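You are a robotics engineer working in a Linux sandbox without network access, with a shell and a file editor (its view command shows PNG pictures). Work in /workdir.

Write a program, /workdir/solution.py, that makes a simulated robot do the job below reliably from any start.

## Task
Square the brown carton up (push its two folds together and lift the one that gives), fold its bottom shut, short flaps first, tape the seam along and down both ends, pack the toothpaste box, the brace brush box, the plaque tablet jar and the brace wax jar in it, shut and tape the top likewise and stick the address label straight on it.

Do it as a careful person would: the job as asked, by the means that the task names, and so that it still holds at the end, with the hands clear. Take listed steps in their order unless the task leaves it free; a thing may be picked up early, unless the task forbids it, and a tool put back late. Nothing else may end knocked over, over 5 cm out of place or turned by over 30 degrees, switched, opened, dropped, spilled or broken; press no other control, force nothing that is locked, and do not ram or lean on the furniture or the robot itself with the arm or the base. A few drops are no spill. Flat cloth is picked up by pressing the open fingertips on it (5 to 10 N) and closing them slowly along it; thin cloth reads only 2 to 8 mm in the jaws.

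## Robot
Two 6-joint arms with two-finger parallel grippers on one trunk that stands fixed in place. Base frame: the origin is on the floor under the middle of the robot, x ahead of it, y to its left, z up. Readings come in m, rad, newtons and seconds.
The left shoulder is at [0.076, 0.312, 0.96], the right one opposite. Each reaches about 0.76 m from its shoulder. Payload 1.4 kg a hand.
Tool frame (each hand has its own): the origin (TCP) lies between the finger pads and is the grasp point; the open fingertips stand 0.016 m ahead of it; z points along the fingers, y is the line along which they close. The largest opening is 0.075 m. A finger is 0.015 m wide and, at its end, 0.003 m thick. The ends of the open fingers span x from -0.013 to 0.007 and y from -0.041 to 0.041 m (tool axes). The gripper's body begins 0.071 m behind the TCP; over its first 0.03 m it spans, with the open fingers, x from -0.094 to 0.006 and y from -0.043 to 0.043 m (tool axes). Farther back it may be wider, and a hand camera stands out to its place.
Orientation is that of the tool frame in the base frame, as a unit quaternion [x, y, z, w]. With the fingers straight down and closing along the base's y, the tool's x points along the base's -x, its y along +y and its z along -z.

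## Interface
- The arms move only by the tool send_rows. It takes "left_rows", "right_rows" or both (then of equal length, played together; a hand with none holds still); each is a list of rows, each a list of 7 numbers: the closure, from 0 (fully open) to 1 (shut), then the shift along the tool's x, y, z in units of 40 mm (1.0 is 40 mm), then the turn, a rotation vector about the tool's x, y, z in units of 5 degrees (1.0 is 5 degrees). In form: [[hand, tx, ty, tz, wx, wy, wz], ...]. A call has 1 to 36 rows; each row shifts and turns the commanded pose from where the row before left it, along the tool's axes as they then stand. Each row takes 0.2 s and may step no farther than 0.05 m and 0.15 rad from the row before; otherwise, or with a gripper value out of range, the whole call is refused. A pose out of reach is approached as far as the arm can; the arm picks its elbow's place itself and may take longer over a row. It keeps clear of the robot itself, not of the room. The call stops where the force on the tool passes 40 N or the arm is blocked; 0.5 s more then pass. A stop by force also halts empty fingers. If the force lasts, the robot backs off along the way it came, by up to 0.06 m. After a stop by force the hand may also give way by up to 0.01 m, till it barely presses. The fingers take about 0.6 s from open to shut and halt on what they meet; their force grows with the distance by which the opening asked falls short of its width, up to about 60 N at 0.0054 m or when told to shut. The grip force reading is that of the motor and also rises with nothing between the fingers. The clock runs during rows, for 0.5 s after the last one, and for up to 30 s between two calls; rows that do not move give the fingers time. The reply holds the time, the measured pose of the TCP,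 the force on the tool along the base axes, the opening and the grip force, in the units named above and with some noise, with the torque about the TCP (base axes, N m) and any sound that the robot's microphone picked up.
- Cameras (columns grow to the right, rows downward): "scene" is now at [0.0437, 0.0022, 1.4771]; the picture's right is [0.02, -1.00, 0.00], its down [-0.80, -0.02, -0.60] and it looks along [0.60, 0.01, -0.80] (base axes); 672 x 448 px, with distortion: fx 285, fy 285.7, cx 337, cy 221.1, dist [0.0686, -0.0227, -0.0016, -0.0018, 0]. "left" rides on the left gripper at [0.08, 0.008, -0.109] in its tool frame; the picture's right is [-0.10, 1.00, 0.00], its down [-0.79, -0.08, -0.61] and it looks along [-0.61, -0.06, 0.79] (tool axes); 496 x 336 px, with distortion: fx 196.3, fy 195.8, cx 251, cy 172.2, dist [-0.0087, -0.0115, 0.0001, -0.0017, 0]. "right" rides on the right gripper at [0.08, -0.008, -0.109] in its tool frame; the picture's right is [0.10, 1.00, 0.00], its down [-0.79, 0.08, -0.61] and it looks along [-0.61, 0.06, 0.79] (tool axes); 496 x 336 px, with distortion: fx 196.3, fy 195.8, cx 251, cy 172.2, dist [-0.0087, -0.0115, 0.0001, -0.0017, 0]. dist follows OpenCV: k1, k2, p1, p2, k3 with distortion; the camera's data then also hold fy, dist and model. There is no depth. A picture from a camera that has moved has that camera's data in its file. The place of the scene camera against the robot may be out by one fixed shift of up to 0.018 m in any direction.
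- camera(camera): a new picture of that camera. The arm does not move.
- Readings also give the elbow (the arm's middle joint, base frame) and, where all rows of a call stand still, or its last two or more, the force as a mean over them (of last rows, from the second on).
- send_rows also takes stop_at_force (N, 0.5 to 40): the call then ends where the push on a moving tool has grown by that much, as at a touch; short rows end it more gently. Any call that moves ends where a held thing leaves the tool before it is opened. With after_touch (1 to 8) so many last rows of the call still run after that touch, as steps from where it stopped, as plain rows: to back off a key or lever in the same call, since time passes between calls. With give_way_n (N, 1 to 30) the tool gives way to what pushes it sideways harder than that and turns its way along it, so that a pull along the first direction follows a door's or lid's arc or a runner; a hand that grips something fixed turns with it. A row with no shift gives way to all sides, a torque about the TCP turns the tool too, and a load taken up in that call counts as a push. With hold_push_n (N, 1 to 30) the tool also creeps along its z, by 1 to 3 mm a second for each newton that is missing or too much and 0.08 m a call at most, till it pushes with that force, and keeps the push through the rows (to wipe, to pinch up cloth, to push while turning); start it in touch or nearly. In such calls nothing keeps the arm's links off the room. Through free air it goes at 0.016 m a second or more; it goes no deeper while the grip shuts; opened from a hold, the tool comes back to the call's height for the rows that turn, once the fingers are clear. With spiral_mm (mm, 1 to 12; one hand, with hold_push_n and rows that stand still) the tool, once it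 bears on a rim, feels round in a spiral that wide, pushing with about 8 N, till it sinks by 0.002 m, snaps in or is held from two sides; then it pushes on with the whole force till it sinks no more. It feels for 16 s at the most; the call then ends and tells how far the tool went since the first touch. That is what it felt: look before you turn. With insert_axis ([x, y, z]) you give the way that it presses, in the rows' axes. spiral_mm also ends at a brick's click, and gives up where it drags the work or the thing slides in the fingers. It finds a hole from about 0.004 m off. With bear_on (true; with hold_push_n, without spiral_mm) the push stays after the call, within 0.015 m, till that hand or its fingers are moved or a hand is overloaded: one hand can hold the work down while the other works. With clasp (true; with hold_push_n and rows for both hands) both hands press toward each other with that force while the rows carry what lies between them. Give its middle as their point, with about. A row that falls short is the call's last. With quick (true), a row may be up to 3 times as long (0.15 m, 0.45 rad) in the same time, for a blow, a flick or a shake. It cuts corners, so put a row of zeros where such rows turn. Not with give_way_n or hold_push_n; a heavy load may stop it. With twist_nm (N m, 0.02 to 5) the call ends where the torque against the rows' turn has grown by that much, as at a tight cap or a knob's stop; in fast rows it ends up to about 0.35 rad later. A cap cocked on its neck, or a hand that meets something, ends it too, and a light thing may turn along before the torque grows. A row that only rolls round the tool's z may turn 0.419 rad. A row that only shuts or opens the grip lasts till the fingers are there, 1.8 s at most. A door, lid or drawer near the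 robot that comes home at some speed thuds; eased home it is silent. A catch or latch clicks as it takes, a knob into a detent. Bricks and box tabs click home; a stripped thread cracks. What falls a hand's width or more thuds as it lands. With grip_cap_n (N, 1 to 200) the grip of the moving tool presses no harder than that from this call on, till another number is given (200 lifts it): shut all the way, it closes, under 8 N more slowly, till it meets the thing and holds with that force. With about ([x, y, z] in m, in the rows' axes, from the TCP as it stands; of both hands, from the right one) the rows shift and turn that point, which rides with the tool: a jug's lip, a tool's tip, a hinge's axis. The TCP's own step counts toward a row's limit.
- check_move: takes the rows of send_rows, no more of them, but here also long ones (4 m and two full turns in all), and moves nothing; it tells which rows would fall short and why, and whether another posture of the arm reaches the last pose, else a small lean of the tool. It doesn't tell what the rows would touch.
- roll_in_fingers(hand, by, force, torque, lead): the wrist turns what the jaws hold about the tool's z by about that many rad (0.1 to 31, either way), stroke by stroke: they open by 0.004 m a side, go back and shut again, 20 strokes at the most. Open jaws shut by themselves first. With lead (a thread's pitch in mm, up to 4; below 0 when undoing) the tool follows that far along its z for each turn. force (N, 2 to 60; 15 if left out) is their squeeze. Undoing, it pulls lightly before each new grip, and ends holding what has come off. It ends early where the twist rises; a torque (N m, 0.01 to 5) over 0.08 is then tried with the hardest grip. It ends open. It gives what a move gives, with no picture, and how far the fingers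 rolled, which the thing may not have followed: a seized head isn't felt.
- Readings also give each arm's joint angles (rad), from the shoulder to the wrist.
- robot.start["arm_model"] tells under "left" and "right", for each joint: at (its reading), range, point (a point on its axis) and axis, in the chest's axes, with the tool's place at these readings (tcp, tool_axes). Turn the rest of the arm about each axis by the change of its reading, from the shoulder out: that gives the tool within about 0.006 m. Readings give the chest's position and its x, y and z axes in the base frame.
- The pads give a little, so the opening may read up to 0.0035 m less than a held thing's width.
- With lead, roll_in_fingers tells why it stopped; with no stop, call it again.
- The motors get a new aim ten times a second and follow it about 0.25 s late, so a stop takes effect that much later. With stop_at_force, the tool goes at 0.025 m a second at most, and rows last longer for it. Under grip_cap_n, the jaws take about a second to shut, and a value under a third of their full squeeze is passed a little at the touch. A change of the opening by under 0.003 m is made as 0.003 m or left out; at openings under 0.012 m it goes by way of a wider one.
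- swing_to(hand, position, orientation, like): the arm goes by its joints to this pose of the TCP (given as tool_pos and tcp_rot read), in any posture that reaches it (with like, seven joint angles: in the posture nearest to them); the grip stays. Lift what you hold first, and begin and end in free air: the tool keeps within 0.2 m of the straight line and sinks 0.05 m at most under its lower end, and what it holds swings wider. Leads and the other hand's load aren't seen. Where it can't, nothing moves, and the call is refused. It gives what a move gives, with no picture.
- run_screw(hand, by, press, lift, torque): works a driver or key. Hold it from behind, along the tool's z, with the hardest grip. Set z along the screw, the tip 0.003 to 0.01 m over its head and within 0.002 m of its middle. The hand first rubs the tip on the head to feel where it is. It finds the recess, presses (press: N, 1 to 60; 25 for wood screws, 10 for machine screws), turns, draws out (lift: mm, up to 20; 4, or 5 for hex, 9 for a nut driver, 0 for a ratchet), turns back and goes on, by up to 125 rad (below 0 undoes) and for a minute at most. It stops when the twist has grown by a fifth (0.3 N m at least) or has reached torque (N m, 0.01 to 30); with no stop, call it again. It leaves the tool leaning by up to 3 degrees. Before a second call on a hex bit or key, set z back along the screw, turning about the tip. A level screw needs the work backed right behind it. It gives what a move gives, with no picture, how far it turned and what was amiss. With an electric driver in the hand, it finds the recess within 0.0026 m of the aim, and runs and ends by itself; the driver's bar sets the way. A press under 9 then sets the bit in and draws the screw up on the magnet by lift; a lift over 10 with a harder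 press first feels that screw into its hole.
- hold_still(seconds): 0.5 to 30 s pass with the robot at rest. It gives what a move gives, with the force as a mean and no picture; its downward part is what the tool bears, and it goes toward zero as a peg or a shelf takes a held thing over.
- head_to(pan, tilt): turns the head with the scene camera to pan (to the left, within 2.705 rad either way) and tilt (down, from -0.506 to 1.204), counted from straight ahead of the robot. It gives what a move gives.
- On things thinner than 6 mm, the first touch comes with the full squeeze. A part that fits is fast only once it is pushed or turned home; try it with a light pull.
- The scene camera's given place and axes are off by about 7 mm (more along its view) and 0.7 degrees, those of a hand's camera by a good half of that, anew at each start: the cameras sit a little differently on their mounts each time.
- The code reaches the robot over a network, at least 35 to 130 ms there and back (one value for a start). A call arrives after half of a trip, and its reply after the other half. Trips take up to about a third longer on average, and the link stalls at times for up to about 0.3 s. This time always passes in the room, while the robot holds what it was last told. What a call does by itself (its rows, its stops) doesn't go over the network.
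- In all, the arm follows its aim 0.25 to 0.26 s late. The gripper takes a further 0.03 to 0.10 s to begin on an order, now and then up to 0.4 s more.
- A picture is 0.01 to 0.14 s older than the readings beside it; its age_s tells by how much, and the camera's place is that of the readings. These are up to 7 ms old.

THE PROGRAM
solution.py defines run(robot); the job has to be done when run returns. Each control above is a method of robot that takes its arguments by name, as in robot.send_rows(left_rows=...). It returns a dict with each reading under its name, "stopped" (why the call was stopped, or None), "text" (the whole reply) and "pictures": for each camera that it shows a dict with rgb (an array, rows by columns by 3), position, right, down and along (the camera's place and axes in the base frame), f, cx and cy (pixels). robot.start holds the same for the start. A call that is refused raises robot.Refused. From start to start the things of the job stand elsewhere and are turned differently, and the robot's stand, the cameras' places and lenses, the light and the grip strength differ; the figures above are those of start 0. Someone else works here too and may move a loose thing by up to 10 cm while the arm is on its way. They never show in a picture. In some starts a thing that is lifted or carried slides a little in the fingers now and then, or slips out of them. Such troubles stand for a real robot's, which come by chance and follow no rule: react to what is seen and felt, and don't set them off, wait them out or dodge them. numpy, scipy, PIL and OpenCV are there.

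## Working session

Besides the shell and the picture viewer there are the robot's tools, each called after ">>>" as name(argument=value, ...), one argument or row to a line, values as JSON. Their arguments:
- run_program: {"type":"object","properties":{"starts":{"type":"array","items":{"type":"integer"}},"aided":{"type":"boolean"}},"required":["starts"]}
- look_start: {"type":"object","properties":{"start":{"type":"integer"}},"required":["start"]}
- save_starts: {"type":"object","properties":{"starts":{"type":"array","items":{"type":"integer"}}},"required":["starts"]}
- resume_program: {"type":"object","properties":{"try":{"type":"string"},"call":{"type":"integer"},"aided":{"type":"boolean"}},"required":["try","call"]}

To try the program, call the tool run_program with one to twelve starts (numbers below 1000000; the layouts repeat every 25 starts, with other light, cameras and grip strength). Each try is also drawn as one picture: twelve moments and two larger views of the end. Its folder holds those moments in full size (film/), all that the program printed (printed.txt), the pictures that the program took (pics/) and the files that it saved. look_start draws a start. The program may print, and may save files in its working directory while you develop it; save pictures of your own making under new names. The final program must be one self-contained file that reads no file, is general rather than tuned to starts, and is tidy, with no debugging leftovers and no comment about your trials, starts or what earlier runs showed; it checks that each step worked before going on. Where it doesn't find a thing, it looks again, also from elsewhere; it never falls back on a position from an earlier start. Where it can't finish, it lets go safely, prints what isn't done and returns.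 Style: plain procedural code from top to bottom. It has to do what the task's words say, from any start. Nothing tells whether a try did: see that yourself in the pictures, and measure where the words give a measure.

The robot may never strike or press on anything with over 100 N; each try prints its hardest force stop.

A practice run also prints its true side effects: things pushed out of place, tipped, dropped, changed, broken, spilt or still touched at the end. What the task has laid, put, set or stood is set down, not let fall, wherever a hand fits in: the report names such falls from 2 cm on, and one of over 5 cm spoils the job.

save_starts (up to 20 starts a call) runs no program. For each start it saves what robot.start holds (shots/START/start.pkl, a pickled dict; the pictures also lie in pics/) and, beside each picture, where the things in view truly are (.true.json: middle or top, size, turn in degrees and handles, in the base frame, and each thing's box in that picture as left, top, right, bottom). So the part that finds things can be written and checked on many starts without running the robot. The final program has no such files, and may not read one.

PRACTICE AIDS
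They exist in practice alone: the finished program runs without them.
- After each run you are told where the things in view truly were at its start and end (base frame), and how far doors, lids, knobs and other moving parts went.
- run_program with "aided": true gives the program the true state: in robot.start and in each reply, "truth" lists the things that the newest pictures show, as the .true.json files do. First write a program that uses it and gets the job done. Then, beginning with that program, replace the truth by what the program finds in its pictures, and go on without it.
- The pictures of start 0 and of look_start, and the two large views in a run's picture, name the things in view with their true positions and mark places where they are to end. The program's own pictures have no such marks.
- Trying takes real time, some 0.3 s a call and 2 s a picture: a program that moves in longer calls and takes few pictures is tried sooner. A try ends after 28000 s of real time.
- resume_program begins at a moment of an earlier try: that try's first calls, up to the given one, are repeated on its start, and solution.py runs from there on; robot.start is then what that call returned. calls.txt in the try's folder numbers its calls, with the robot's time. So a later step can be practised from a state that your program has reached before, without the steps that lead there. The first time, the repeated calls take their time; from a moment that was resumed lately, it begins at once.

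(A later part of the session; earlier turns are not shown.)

View /workdir/runs/071_start1/film.png

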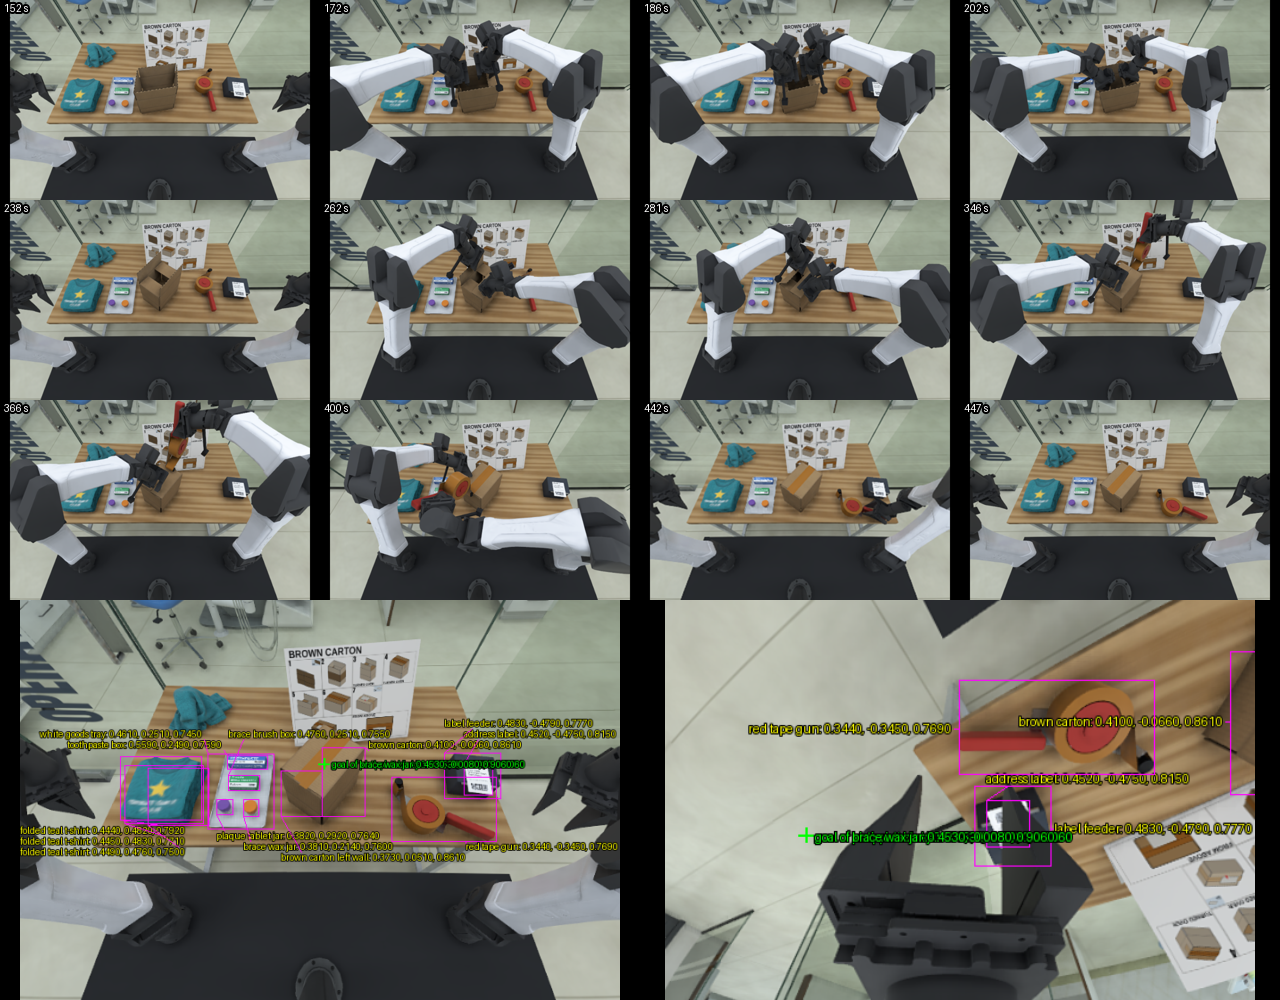

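```bash
cd /workdir; ls; wc -l dev/*.py; cat dev/core.py
```

```text
dev
pics
runs
shots
solution.py
start0
tmp
tools
    31 dev/aik.py
    16 dev/balls.py
    34 dev/coll.py
   503 dev/core.py
    64 dev/dbg.py
     6 dev/e1.py
    17 dev/e2.py
    26 dev/geom.py
   602 dev/job.py
    34 dev/kin.py
   274 dev/lib0.py
    27 dev/o.py
    28 dev/off.py
    19 dev/ov.py
    16 dev/sph.py
     7 dev/starts.py
   205 dev/steps.py
    28 dev/vis0.py
   108 dev/vis1.py
  2045 total
"""Square up a flat carton, tape its bottom, pack it, tape its top and label it.

Poses are (position, rotation matrix) in a calibrated frame in which the table top is level.
The carton's own axes are v (across the seam), u (along the seam) and w (toward the flaps being worked).
"""
from types import SimpleNamespace

import cv2
import numpy as np
from scipy.linalg import block_diag
from scipy.ndimage import gaussian_filter1d, maximum_filter1d, uniform_filter1d
from scipy.spatial.transform import Rotation

S = SimpleNamespace()
SIDES = ("left", "right")
TABLE = 0.74
JAWS = 0.075
TIP = 0.016


class Trouble(Exception):
    """A step did not work out."""


def require(condition, what):
    if not condition:
        raise Trouble(what)


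# ---------------------------------------------------------------- geometry

def V(*values):
    return np.array(values, float)


X, Y, Z = np.eye(3)
DOWN = np.diag([-1.0, 1.0, -1.0])


def size(v):
    return float(np.linalg.norm(v))


def unit(v):
    return np.asarray(v, float) / size(v)


def sin(degrees):
    return np.sin(np.radians(degrees))


def cos(degrees):
    return np.cos(np.radians(degrees))


def heading(v):
    return float(np.degrees(np.arctan2(v[1], v[0])))


def wrap(degrees, period=360):
    return (degrees + period / 2) % period - period / 2


def rot(axis, degrees):
    K = np.array([[0, -axis[2], axis[1]], [axis[2], 0, -axis[0]], [-axis[1], axis[0], 0]])
    return np.eye(3) + sin(degrees) * K + (1 - cos(degrees)) * K @ K


def rz(degrees):
    return rot(Z, degrees)


def turned(vector):
    return Rotation.from_rotvec(vector, degrees=True).as_matrix()


def turn_of(R):
    return Rotation.from_matrix(R).as_rotvec(degrees=True)


def lean(azimuth, tilt, roll=0):
    """Fingers down, then tilted to point toward the azimuth, then rolled about themselves."""
    return rz(azimuth) @ rot(Y, -tilt) @ DOWN @ rz(roll)


def on_table(p, height=0.0):
    return V(p[0], p[1], TABLE + height)


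def between(a, b, share, pivot):
    """A pose part way from a to b, such that the tool's point pivot goes straight."""
    R = a[1] @ turned(share * turn_of(a[1].T @ b[1]))
    return (1 - share) * (a[0] + a[1] @ pivot) + share * (b[0] + b[1] @ pivot) - R @ pivot, R


# ---------------------------------------------------------------- the arms' kinematics

LIMITS = np.array([[-148, 173], [-88, 118], [24, 175], [-88, 88], [2, 178], [-118, 118]])
STIFFNESS = np.radians([80, 80, 80, 10, 10, 10])
MIRROR = {"left": -1, "right": 1}
UPPER_ARM, FOREARM, ELBOW_KINK = 0.264, 0.2523, 13.76


def joints(side, p, R):
    """Joint angles in degrees that put the TCP at this pose."""
    s = MIRROR[side]
    wrist = p - 0.1663 * R[:, 2] - 0.044 * R[:, 0] - V(0.06, -0.3 * s, 0.96)
    azimuth = heading(wrist)
    ahead, normal = rz(azimuth).T[:2]
    pitch = wrap(heading([R[:, 2] @ ahead, -R[2, 2]]) - 65) + 65
    below = np.cross(normal, ahead * cos(pitch) - Z * sin(pitch))
    a, b = wrist @ ahead - 0.02 - 0.074 * cos(pitch), wrist[2] + 0.074 * sin(pitch)
    bend = np.degrees(np.arccos(np.clip((a * a + b * b - UPPER_ARM ** 2 - FOREARM ** 2) / (2 * UPPER_ARM * FOREARM), -1, 1)))
    shoulder = heading([b, a]) - heading([UPPER_ARM + FOREARM * cos(bend), FOREARM * sin(bend)])
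    elbow = bend + ELBOW_KINK
    return V(s * azimuth, shoulder, elbow, pitch + 90 - shoulder - elbow,
             90 - s * np.degrees(np.arcsin(np.clip(R[:, 2] @ normal, -1, 1))),
             s * heading([R[:, 0] @ below, R[:, 0] @ np.cross(R[:, 2], below)]))


def links(side, q):
    """TCP position, TCP rotation, and a point on and the direction of each joint's axis."""
    s = MIRROR[side]
    A1 = rz(s * q[0])
    A2 = A1 @ rot(Y, q[1])
    A3 = A2 @ rot(Y, q[2] - 90)
    A4 = A3 @ rot(Y, q[3])
    A5 = A4 @ rz(s * (90 - q[4]))
    R = A5 @ rot(X, s * q[5]) @ rot(Y, 90)
    points = np.cumsum([V(0.06, -0.3 * s, 0.96), A1 @ V(0.02, 0, 0), A2 @ V(0, 0, UPPER_ARM),
                        A3 @ V(0.245, 0, 0.06), A4 @ V(0.074, 0, 0), np.zeros(3)], axis=0)
    axes = np.array([s * Z, A1[:, 1], A1[:, 1], A1[:, 1], -s * A4[:, 2], s * A5[:, 0]])
    return points[-1] + R @ V(0.044, 0, 0.1663), R, points, axes


def bent(side, p, R, change):
    """The pose after the joints have turned by a further small change."""
    q = joints(side, p, R)
    (a, A), (b, B) = links(side, q)[:2], links(side, q + change)[:2]
    return p + b - a, B @ A.T @ R


# The calibration vector: shift and turn of the scene camera, then for each arm its joint offsets,
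# the shift of its foot, and shift and turn of its camera. What is known of the thing in view follows.
FIRST = {"left": 6, "right": 21}
DOUBT = np.r_[[0.009] * 3, [0.5] * 3, np.tile(np.r_[[0.25] * 3, [2.2] * 3, [0.006] * 3, [0.0035] * 3, [0.22] * 3], 2)]
N = len(DOUBT)


def true_pose(side, p, R, x=None):
    x = (S.x if x is None else x)[FIRST[side]:]
    p, R = bent(side, p, R, x[:6])
    return p + x[6:9], R


def motor_pose(side, p, R):
    x = S.x[FIRST[side]:]
    return bent(side, p - x[6:9], R, -x[:6])


def room(side, p, R):
    """Degrees left to the nearest joint limit, with nearness to the robot's trunk counted likewise."""
    p, R = motor_pose(side, p, R)
    q = joints(side, p, R)
    camera, forearm = p + R @ V(0.088, 0, -0.118), links(side, q)[2][3]
    trunk = min(max(camera[0] - 0.18, camera[2] - 0.88), max(forearm[0] - 0.21, forearm[2] - 0.92),
                max(forearm[0] - 0.17, forearm[2] - 0.96))
    return min((q - LIMITS[:, 0]).min(), (LIMITS[:, 1] - q).min(), 500 * trunk)


def loaded(side, p, R, *loads):
    """The aim at which the soft arm stands at (p, R) while it exerts the (force, point) loads."""
    points, axes = links(side, joints(side, p, R))[2:]
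    torque = sum(np.cross(axes, point - points) @ force for force, point in loads)
    return bent(side, p, R, torque / STIFFNESS)


def at(side, point, R, force=None, gap=None):
    """A way point with the fingertips at a point, pushing with a force, and the jaws this far apart."""
    p = point - R[:, 2] * TIP
    if force is not None:
        p, R = loaded(side, p, R, (V(*force), point))
    return p, R, gap


# ---------------------------------------------------------------- moving

REST = {side: (V(0.24, -0.46 * s, 1.0), rz(-35 * s) @ DOWN) for side, s in MIRROR.items()}


def read_pose(side):
    return V(*S.reply[side + "_tool_pos"]), Rotation.from_quat(S.reply[side + "_tcp_rot"]).as_matrix()


def pose(side):
    return true_pose(side, *read_pose(side))


def aim(side):
    return true_pose(side, *S.aim[side])


def tips(side):
    p, R = pose(side)
    return p + R[:, 2] * TIP


def opening(side):
    return S.reply[side + "_gripper_width"]


def play(paths, **options):
    """Send equally long paths of (position, rotation, gap) for one or both hands."""
    for first in range(0, max(map(len, paths.values())), 36):
        rows, ends = {}, {}
        for side, path in paths.items():
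            p, R = S.aim[side]
            rows[side + "_rows"] = []
            for q, Q, gap in path[first:first + 36]:
                q, Q = motor_pose(side, q, Q)
                row = [1 - gap / JAWS, *(R.T @ (q - p) / 0.04), *(turn_of(R.T @ Q) / 5)]
                rows[side + "_rows"].append([float(value) for value in row])
                p, R = q, Q
            ends[side] = (p, R), gap
        try:
            S.reply = S.robot.send_rows(**rows, **options)
        except S.robot.Refused as reason:
            raise Trouble(f"a move was refused ({reason})")
        short = S.reply["stopped"] or ("out of reach" in S.reply["text"] and "out of reach")
        for side, (end, gap) in ends.items():
            S.aim[side], S.gap[side] = read_pose(side) if short else end, gap
        S.heard += " ".join(line for line in S.reply["text"].splitlines() if "heard" in line)
        require(not short, f"a move was cut short ({short})")


def travel(ways, leg, wait, options):
    """Lead the hands through their way points together; leg says how one way point leads to the next."""
    ways = {side: way if isinstance(way, list) else [way] for side, way in ways.items() if way is not None}
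    now = {side: (*aim(side), S.gap[side]) for side in ways}
    paths = {side: [] for side in ways}
    for i in range(max(map(len, ways.values()))):
        legs = {}
        for side, way in ways.items():
            goal = (*way[min(i, len(way) - 1)], None)
            goal = tuple(old if new is None else new for old, new in zip(now[side], goal))
            legs[side], now[side] = leg(side, now[side], goal), goal
        count = max(int(steps) + 1 for steps, _ in legs.values())
        for side, (_, place) in legs.items():
            paths[side] += [(*place(k / count), now[side][2]) for k in range(1, count + 1)]
    play({side: path + path[-1:] * wait for side, path in paths.items()}, **options)


def go(left=None, right=None, step=0.04, turn=7.0, wait=0, **options):
    """Straight lines of each hand's working point, by at most step metres and turn degrees a row."""
    def leg(side, a, b):
        pivot = S.pivot[side]
        shift = max(size(b[0] + b[1] @ pivot - a[0] - a[1] @ pivot), size(b[0] - a[0]))
        return max(shift / step, size(turn_of(a[1].T @ b[1])) / turn), lambda f: between(a, b, f, pivot)
    travel({"left": left, "right": right}, leg, wait, options)


def swing(left=None, right=None, wait=0, **options):
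    """Straight lines in joint space, for long ways through free air."""
    def leg(side, a, b):
        q, r = joints(side, *a[:2]), joints(side, *b[:2])
        way = [links(side, q + f * (r - q))[:2] for f in np.linspace(0, 1, 9)]
        steps = max(max(size(n[0] - m[0]) / 0.043, size(turn_of(m[1].T @ n[1])) / 7.5) for m, n in zip(way, way[1:]))
        return 8 * steps, lambda f: b[:2] if f == 1 else links(side, q + f * (r - q))[:2]
    travel({"left": left, "right": right}, leg, wait, options)


def grip(side, gap, cap=200, wait=3):
    go(**{side: (None, None, gap)}, wait=wait, grip_cap_n=cap)


def rest(*sides):
    """Straight up out of the work, then out of the scene camera's view."""
    ways = {}
    for side in sides or SIDES:
        p, R = aim(side)
        if size(p - REST[side][0]) > 0.02:
            high = [V(p[0], p[1], z) for z in np.arange(p[2], 0.985, 0.02) if room(side, V(p[0], p[1], z), R) > 0]
            ways[side] = [(high[-1] if high else p, R), REST[side]]
    if ways:
        swing(**ways)


# ---------------------------------------------------------------- seeing

def camera_pose(name, picture, x):
    p, R = V(*picture["position"]), np.array([picture["right"], picture["down"], picture["along"]], float).T
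    if name == "scene":
        return p + x[:3], turned(x[3:6]) @ R
    offset, mount = S.mount[name]
    R = R @ mount.T
    p, R = true_pose(name, p - R @ offset, R, x)
    x = x[FIRST[name]:]
    return p + R @ (offset + x[9:12]), R @ turned(x[12:15]) @ mount


def develop(name, picture):
    """The undistorted picture with its camera's calibrated pose. Its log colours make shading additive."""
    K = np.array([[picture["f"], 0, picture["cx"]], [0, picture["fy"], picture["cy"]], [0, 0, 1]])
    rgb = cv2.undistort(np.ascontiguousarray(picture["rgb"]), K, np.array(picture["dist"], float))
    p, R = camera_pose(name, picture, S.x)
    return SimpleNamespace(name=name, picture=picture, rgb=rgb, log=np.log(rgb.astype(np.float32) + 8), K=K, p=p, R=R)


def look(name):
    return develop(name, S.robot.camera(camera=name)["pictures"][name])


def pixels(view, points, camera=None):
    p, R = camera or (view.p, view.R)
    q = (points - p) @ R @ view.K.T
    return q[..., :2] / np.maximum(q[..., 2:], 1e-3)


def on_plane(view, uv, z):
    """Where the rays through these pixels meet the level plane at z."""
    rays = np.insert(np.asarray(uv, float), 2, 1, axis=-1) @ np.linalg.inv(view.K).T @ view.R.T
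    return view.p + rays * (z - view.p[2]) / np.minimum(rays[..., 2:], -1e-3)


def hidden(eye, points, quads):
    origin, a, b = quads[:, 0], quads[:, 1] - quads[:, 0], quads[:, 3] - quads[:, 0]
    normal, rays = np.cross(a, b), points - eye
    t = ((origin - eye) * normal).sum(1) / (rays @ normal.T + 1e-12)
    hit = eye + t[..., None] * rays[:, None] - origin
    s, r = (hit * a).sum(2) / (a * a).sum(1), (hit * b).sum(2) / (b * b).sum(1)
    before = (t > 0) & ((1 - t) * np.linalg.norm(rays, axis=1)[:, None] > 0.004)
    return (before & (abs(s - 0.5) < 0.52) & (abs(r - 0.5) < 0.52)).any(1)


def outline(view, shape, z, spacing):
    """Samples on the visible edges: a function giving their pixels for any z, and their normals."""
    def camera(z):
        return view.p + z[:3], turned(z[3:6]) @ view.R

    def edges(z):
        quads = shape(z[6:])
        return quads.reshape(-1, 3), np.roll(quads, -1, 1).reshape(-1, 3)

    def place(z, ahead=0.0):
        a, b = edges(z)
        return pixels(view, a[i] + (f + ahead) * (b - a)[i], camera(z))

    (a, b), (eye, R) = edges(z), camera(z)
    counts = np.linalg.norm(a - b, axis=1) * view.K[0, 0] / np.linalg.norm((a + b) / 2 - eye, axis=1) / spacing
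    counts = np.clip(counts, 1, 40).astype(int)
    i, f = np.repeat(np.arange(len(a)), counts), np.concatenate([(np.arange(k) + 0.5) / k for k in counts])[:, None]
    points, uv = a[i] + f * (b - a)[i], place(z)
    keep = ~hidden(eye, points, shape(z[6:])) & ((points - eye) @ R[:, 2] > 0.03)
    keep &= (uv > 2).all(1) & (uv < V(*view.log.shape[1::-1]) - 3).all(1)
    i, f, uv = i[keep], f[keep], uv[keep]
    keep = ~np.triu(np.linalg.norm(uv[:, None] - uv, axis=2) < 0.6 * spacing, 1).any(0)
    i, f = i[keep], f[keep]
    along = place(z, 0.01) - place(z)
    return place, along[:, ::-1] * [1, -1] / np.linalg.norm(along, axis=1)[:, None]


def edge_strength(view, uv, normal, reach, brown):
    """Edge strength at each half pixel along each sample's normal, and where a gripper hides it."""
    across, along = np.arange(-reach - 6, reach + 6.1, 0.5), np.arange(-4, 5)
    grid = uv[:, None, None] + across[:, None, None] * normal[:, None, None] + along[:, None] * (normal[:, ::-1] * [1, -1])[:, None, None]
    colour = cv2.remap(view.log, grid.reshape(len(uv), -1, 2).astype(np.float32), None, cv2.INTER_LINEAR, borderValue=(2, 2, 2))
    colour = colour.reshape(len(uv), len(across), len(along), 3).mean(2)
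    light, warmth = colour.mean(2), colour[..., 0] - colour[..., 2]
    both = np.stack([light, 2 * warmth], 2)
    steps = 2 * (gaussian_filter1d(both, 2, 1, order=1) - gaussian_filter1d(both, 5, 1, order=1))
    lines = 3.5 * gaussian_filter1d(both, 2.2, 1, order=2)
    e = np.sqrt((steps ** 2 + lines ** 2).sum(2))
    e = e / (e + 1.5 * uniform_filter1d(np.minimum(e, 0.03), 41, 1) + 0.004)
    e = e ** 3 * (e >= maximum_filter1d(e, 7, 1))
    dark = maximum_filter1d((warmth < 0.2) & (light < 4.4), 11, 1) & brown
    if brown:
        e = np.where(dark, 0.012, e * maximum_filter1d((warmth > 0.25) & (warmth < 1.0), 15, 1))
    return e[:, 12:-12], dark[:, 12:-12]


def fit(view, shape, mean, covariance, brown=True):
    """Match a shape's edges to a picture.

    The unknowns z are a shift and a turn of the camera followed by the shape's parameters. Many guesses
    drawn from their prior climb to the nearest edges together and the best one is refined.
    """
    root, n = np.linalg.cholesky(covariance), len(mean)
    y, random = np.zeros(n), np.random.default_rng(0)
    for spread, blurs in ((1, (10, 7, 5, 3.5, 2.5, 2, 2)), (0.25, (5, 3.5, 2.5, 2, 1.5)), (0.05, (2, 1.5, 1.5))):
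        z = mean + root @ y
        place, normal = outline(view, shape, z, 3.5 if view.name == "scene" else 6)
        if len(normal) < 15:
            return SimpleNamespace(z=mean, covariance=covariance, score=0, share=0, count=0)
        uv = place(z)
        J = np.stack([((place(z + 0.05 * column) - uv) * normal).sum(1) / 0.05 for column in root.T], 1)
        JJ = (J[:, :, None] * J[:, None]).reshape(len(J), -1)
        reach = int(min(2.5 * spread * np.median(np.linalg.norm(J, axis=1)) + 6, 60))
        strength, dark = edge_strength(view, uv, normal, reach, brown)
        offsets, rows = np.arange(strength.shape[1]) / 2 - reach, np.arange(len(uv))
        count = int(300 * spread)
        guesses = spread * random.normal(size=(count, n)) * random.uniform(0.2, 1.2, (count, 1))
        for blur in blurs:
            mass, moment = (2.5 * blur * gaussian_filter1d(t, blur, 1, mode="constant") for t in (strength, strength * offsets))
            for _ in range(3):
                k = np.clip(np.rint(2 * (guesses @ J.T + reach)).astype(int), 0, len(offsets) - 1)
                near = mass[rows, k]
                weight = 1.2 * near / (near + 0.1) / blur ** 2
                information = (weight @ JJ).reshape(-1, n, n) + np.eye(n)
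                pull = (weight * moment[rows, k] / (near + 1e-9)) @ J - y
                guesses = np.linalg.solve(information, pull[..., None])[..., 0]
        scores = 0.3 * np.log(1 + near / 0.1).sum(1) - ((guesses + y) ** 2).sum(1) / 2
        best = np.argmax(scores)
        y = y + guesses[best]
    seen = ~dark[rows, k[best]]
    hits = int((near[best] > 0.12)[seen].sum())
    return SimpleNamespace(z=mean + root @ y, covariance=root @ np.linalg.solve(information[best], root.T),
                           score=scores[best], share=hits / max(seen.sum(), 1), count=hits)


def follow(doubt):
    """Begin to estimate a new thing whose parameters are zero within these doubts."""
    S.x = np.r_[S.x[:N], np.zeros(len(doubt))]
    S.P = block_diag(S.P[:N, :N], np.diag(np.square(doubt)))


def sight(view, shape, brown=True):
    """Fit the followed thing in a view. The result's x and P are what the estimate would become (a Kalman step)."""
    view.p, view.R = camera_pose(view.name, view.picture, S.x)
    H = block_diag(np.zeros((6, N)), np.eye(len(S.x) - N))
    for k in range(N):
        p, R = camera_pose(view.name, view.picture, S.x + 0.1 * DOUBT[k] * (np.arange(len(S.x)) == k))
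        H[:6, k] = np.r_[p - view.p, turn_of(R @ view.R.T)] / (0.1 * DOUBT[k])
    noise = np.r_[[0.001] * 3, [0.05] * 3] if view.name == "scene" else np.r_[[0.0015] * 3, [0.25] * 3]
    prior = H @ S.P @ H.T + np.diag(np.r_[noise, np.full(len(S.x) - N, 1e-5)] ** 2)
    mean = np.r_[np.zeros(6), S.x[N:]]
    result = fit(view, shape, mean, prior, brown)
    gain = np.linalg.solve(prior, H @ S.P).T
    result.x, result.P = S.x + gain @ (result.z - mean), S.P - gain @ (prior - result.covariance) @ gain.T
    return result


def believe(result):
    S.x, S.P = result.x, (result.P + result.P.T) / 2


def begin(robot):
    S.robot, S.reply, S.heard = robot, robot.start, ""
    S.x, S.P = np.zeros(N), np.diag(DOUBT ** 2)
    S.aim = {side: read_pose(side) for side in SIDES}
    S.gap = {side: JAWS for side in SIDES}
    S.pivot = {side: TIP * Z for side in SIDES}
    S.mount, S.tint = {}, {}
    for side in SIDES:
        (p, R), picture = S.aim[side], robot.start["pictures"][side]
        axes = Rotation.from_matrix(np.array([picture["right"], picture["down"], picture["along"]], float).T).as_matrix()
        S.mount[side] = R.T @ (V(*picture["position"]) - p), R.T @ axes


# ---------------------------------------------------------------- the carton's shape

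WIDTH, LENGTH, BOARD = 0.14, 0.2, 0.0035
HINGE = (0.0505, 0.0467)
FLAP = (0.0705, 0.072)


def panels(skew, upper, lower):
    """Middle planes of walls and flaps in the carton's axes. upper: angles of the far, left, near and right flap."""
    a, b = WIDTH / 2 * V(sin(skew), cos(skew), 0), LENGTH / 2 * Y
    corners, quads = [a - b, a + b, b - a, -a - b], []
    for i in range(4):
        edge = unit(corners[(i + 1) % 4] - corners[i])
        inward, half = V(-edge[1], edge[0], 0), HINGE[i % 2] * Z
        p, q = corners[i] - inward * BOARD / 2, corners[(i + 1) % 4] - inward * BOARD / 2
        quads.append([p - half, q - half, q + half, p + half])
        p, q = p + 0.002 * edge, q - 0.002 * edge
        for sign, angle in ((1, upper[i]), (-1, lower)):
            flap = FLAP[i % 2] * (sign * Z * cos(angle) + inward * sin(angle))
            quads.append([p + sign * half, q + sign * half, q + sign * half + flap, p + sign * half + flap])
    return np.array(quads)


def changed(box, t):
    """The carton with its place, yaw, skew and flap angles changed by t."""
    return SimpleNamespace(c=box.c + V(t[0], t[1], 0), yaw=box.yaw + t[2], skew=box.skew + t[3],
                           upper=box.upper + t[4:8], lower=box.lower, lying=box.lying)


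def carton_quads(box):
    """box.c is the middle of the face that it rests on."""
    quads = panels(box.skew, box.upper, box.lower)
    if box.lying:
        quads = (quads - quads[6].mean(0)) @ rot(Y, -90).T + Z * BOARD / 2
    else:
        quads = quads + Z * (HINGE[0] + (BOARD / 2 if box.lower else FLAP[0]))
    return quads @ rz(box.yaw).T + box.c


def carton(c, yaw, skew, upper=(0, 0, 0, 0), lower=0, lying=False):
    return SimpleNamespace(c=on_table(c), yaw=yaw, skew=skew, upper=V(*upper), lower=lower, lying=lying)


def shape_of(box):
    return lambda t: carton_quads(changed(box, t))
```

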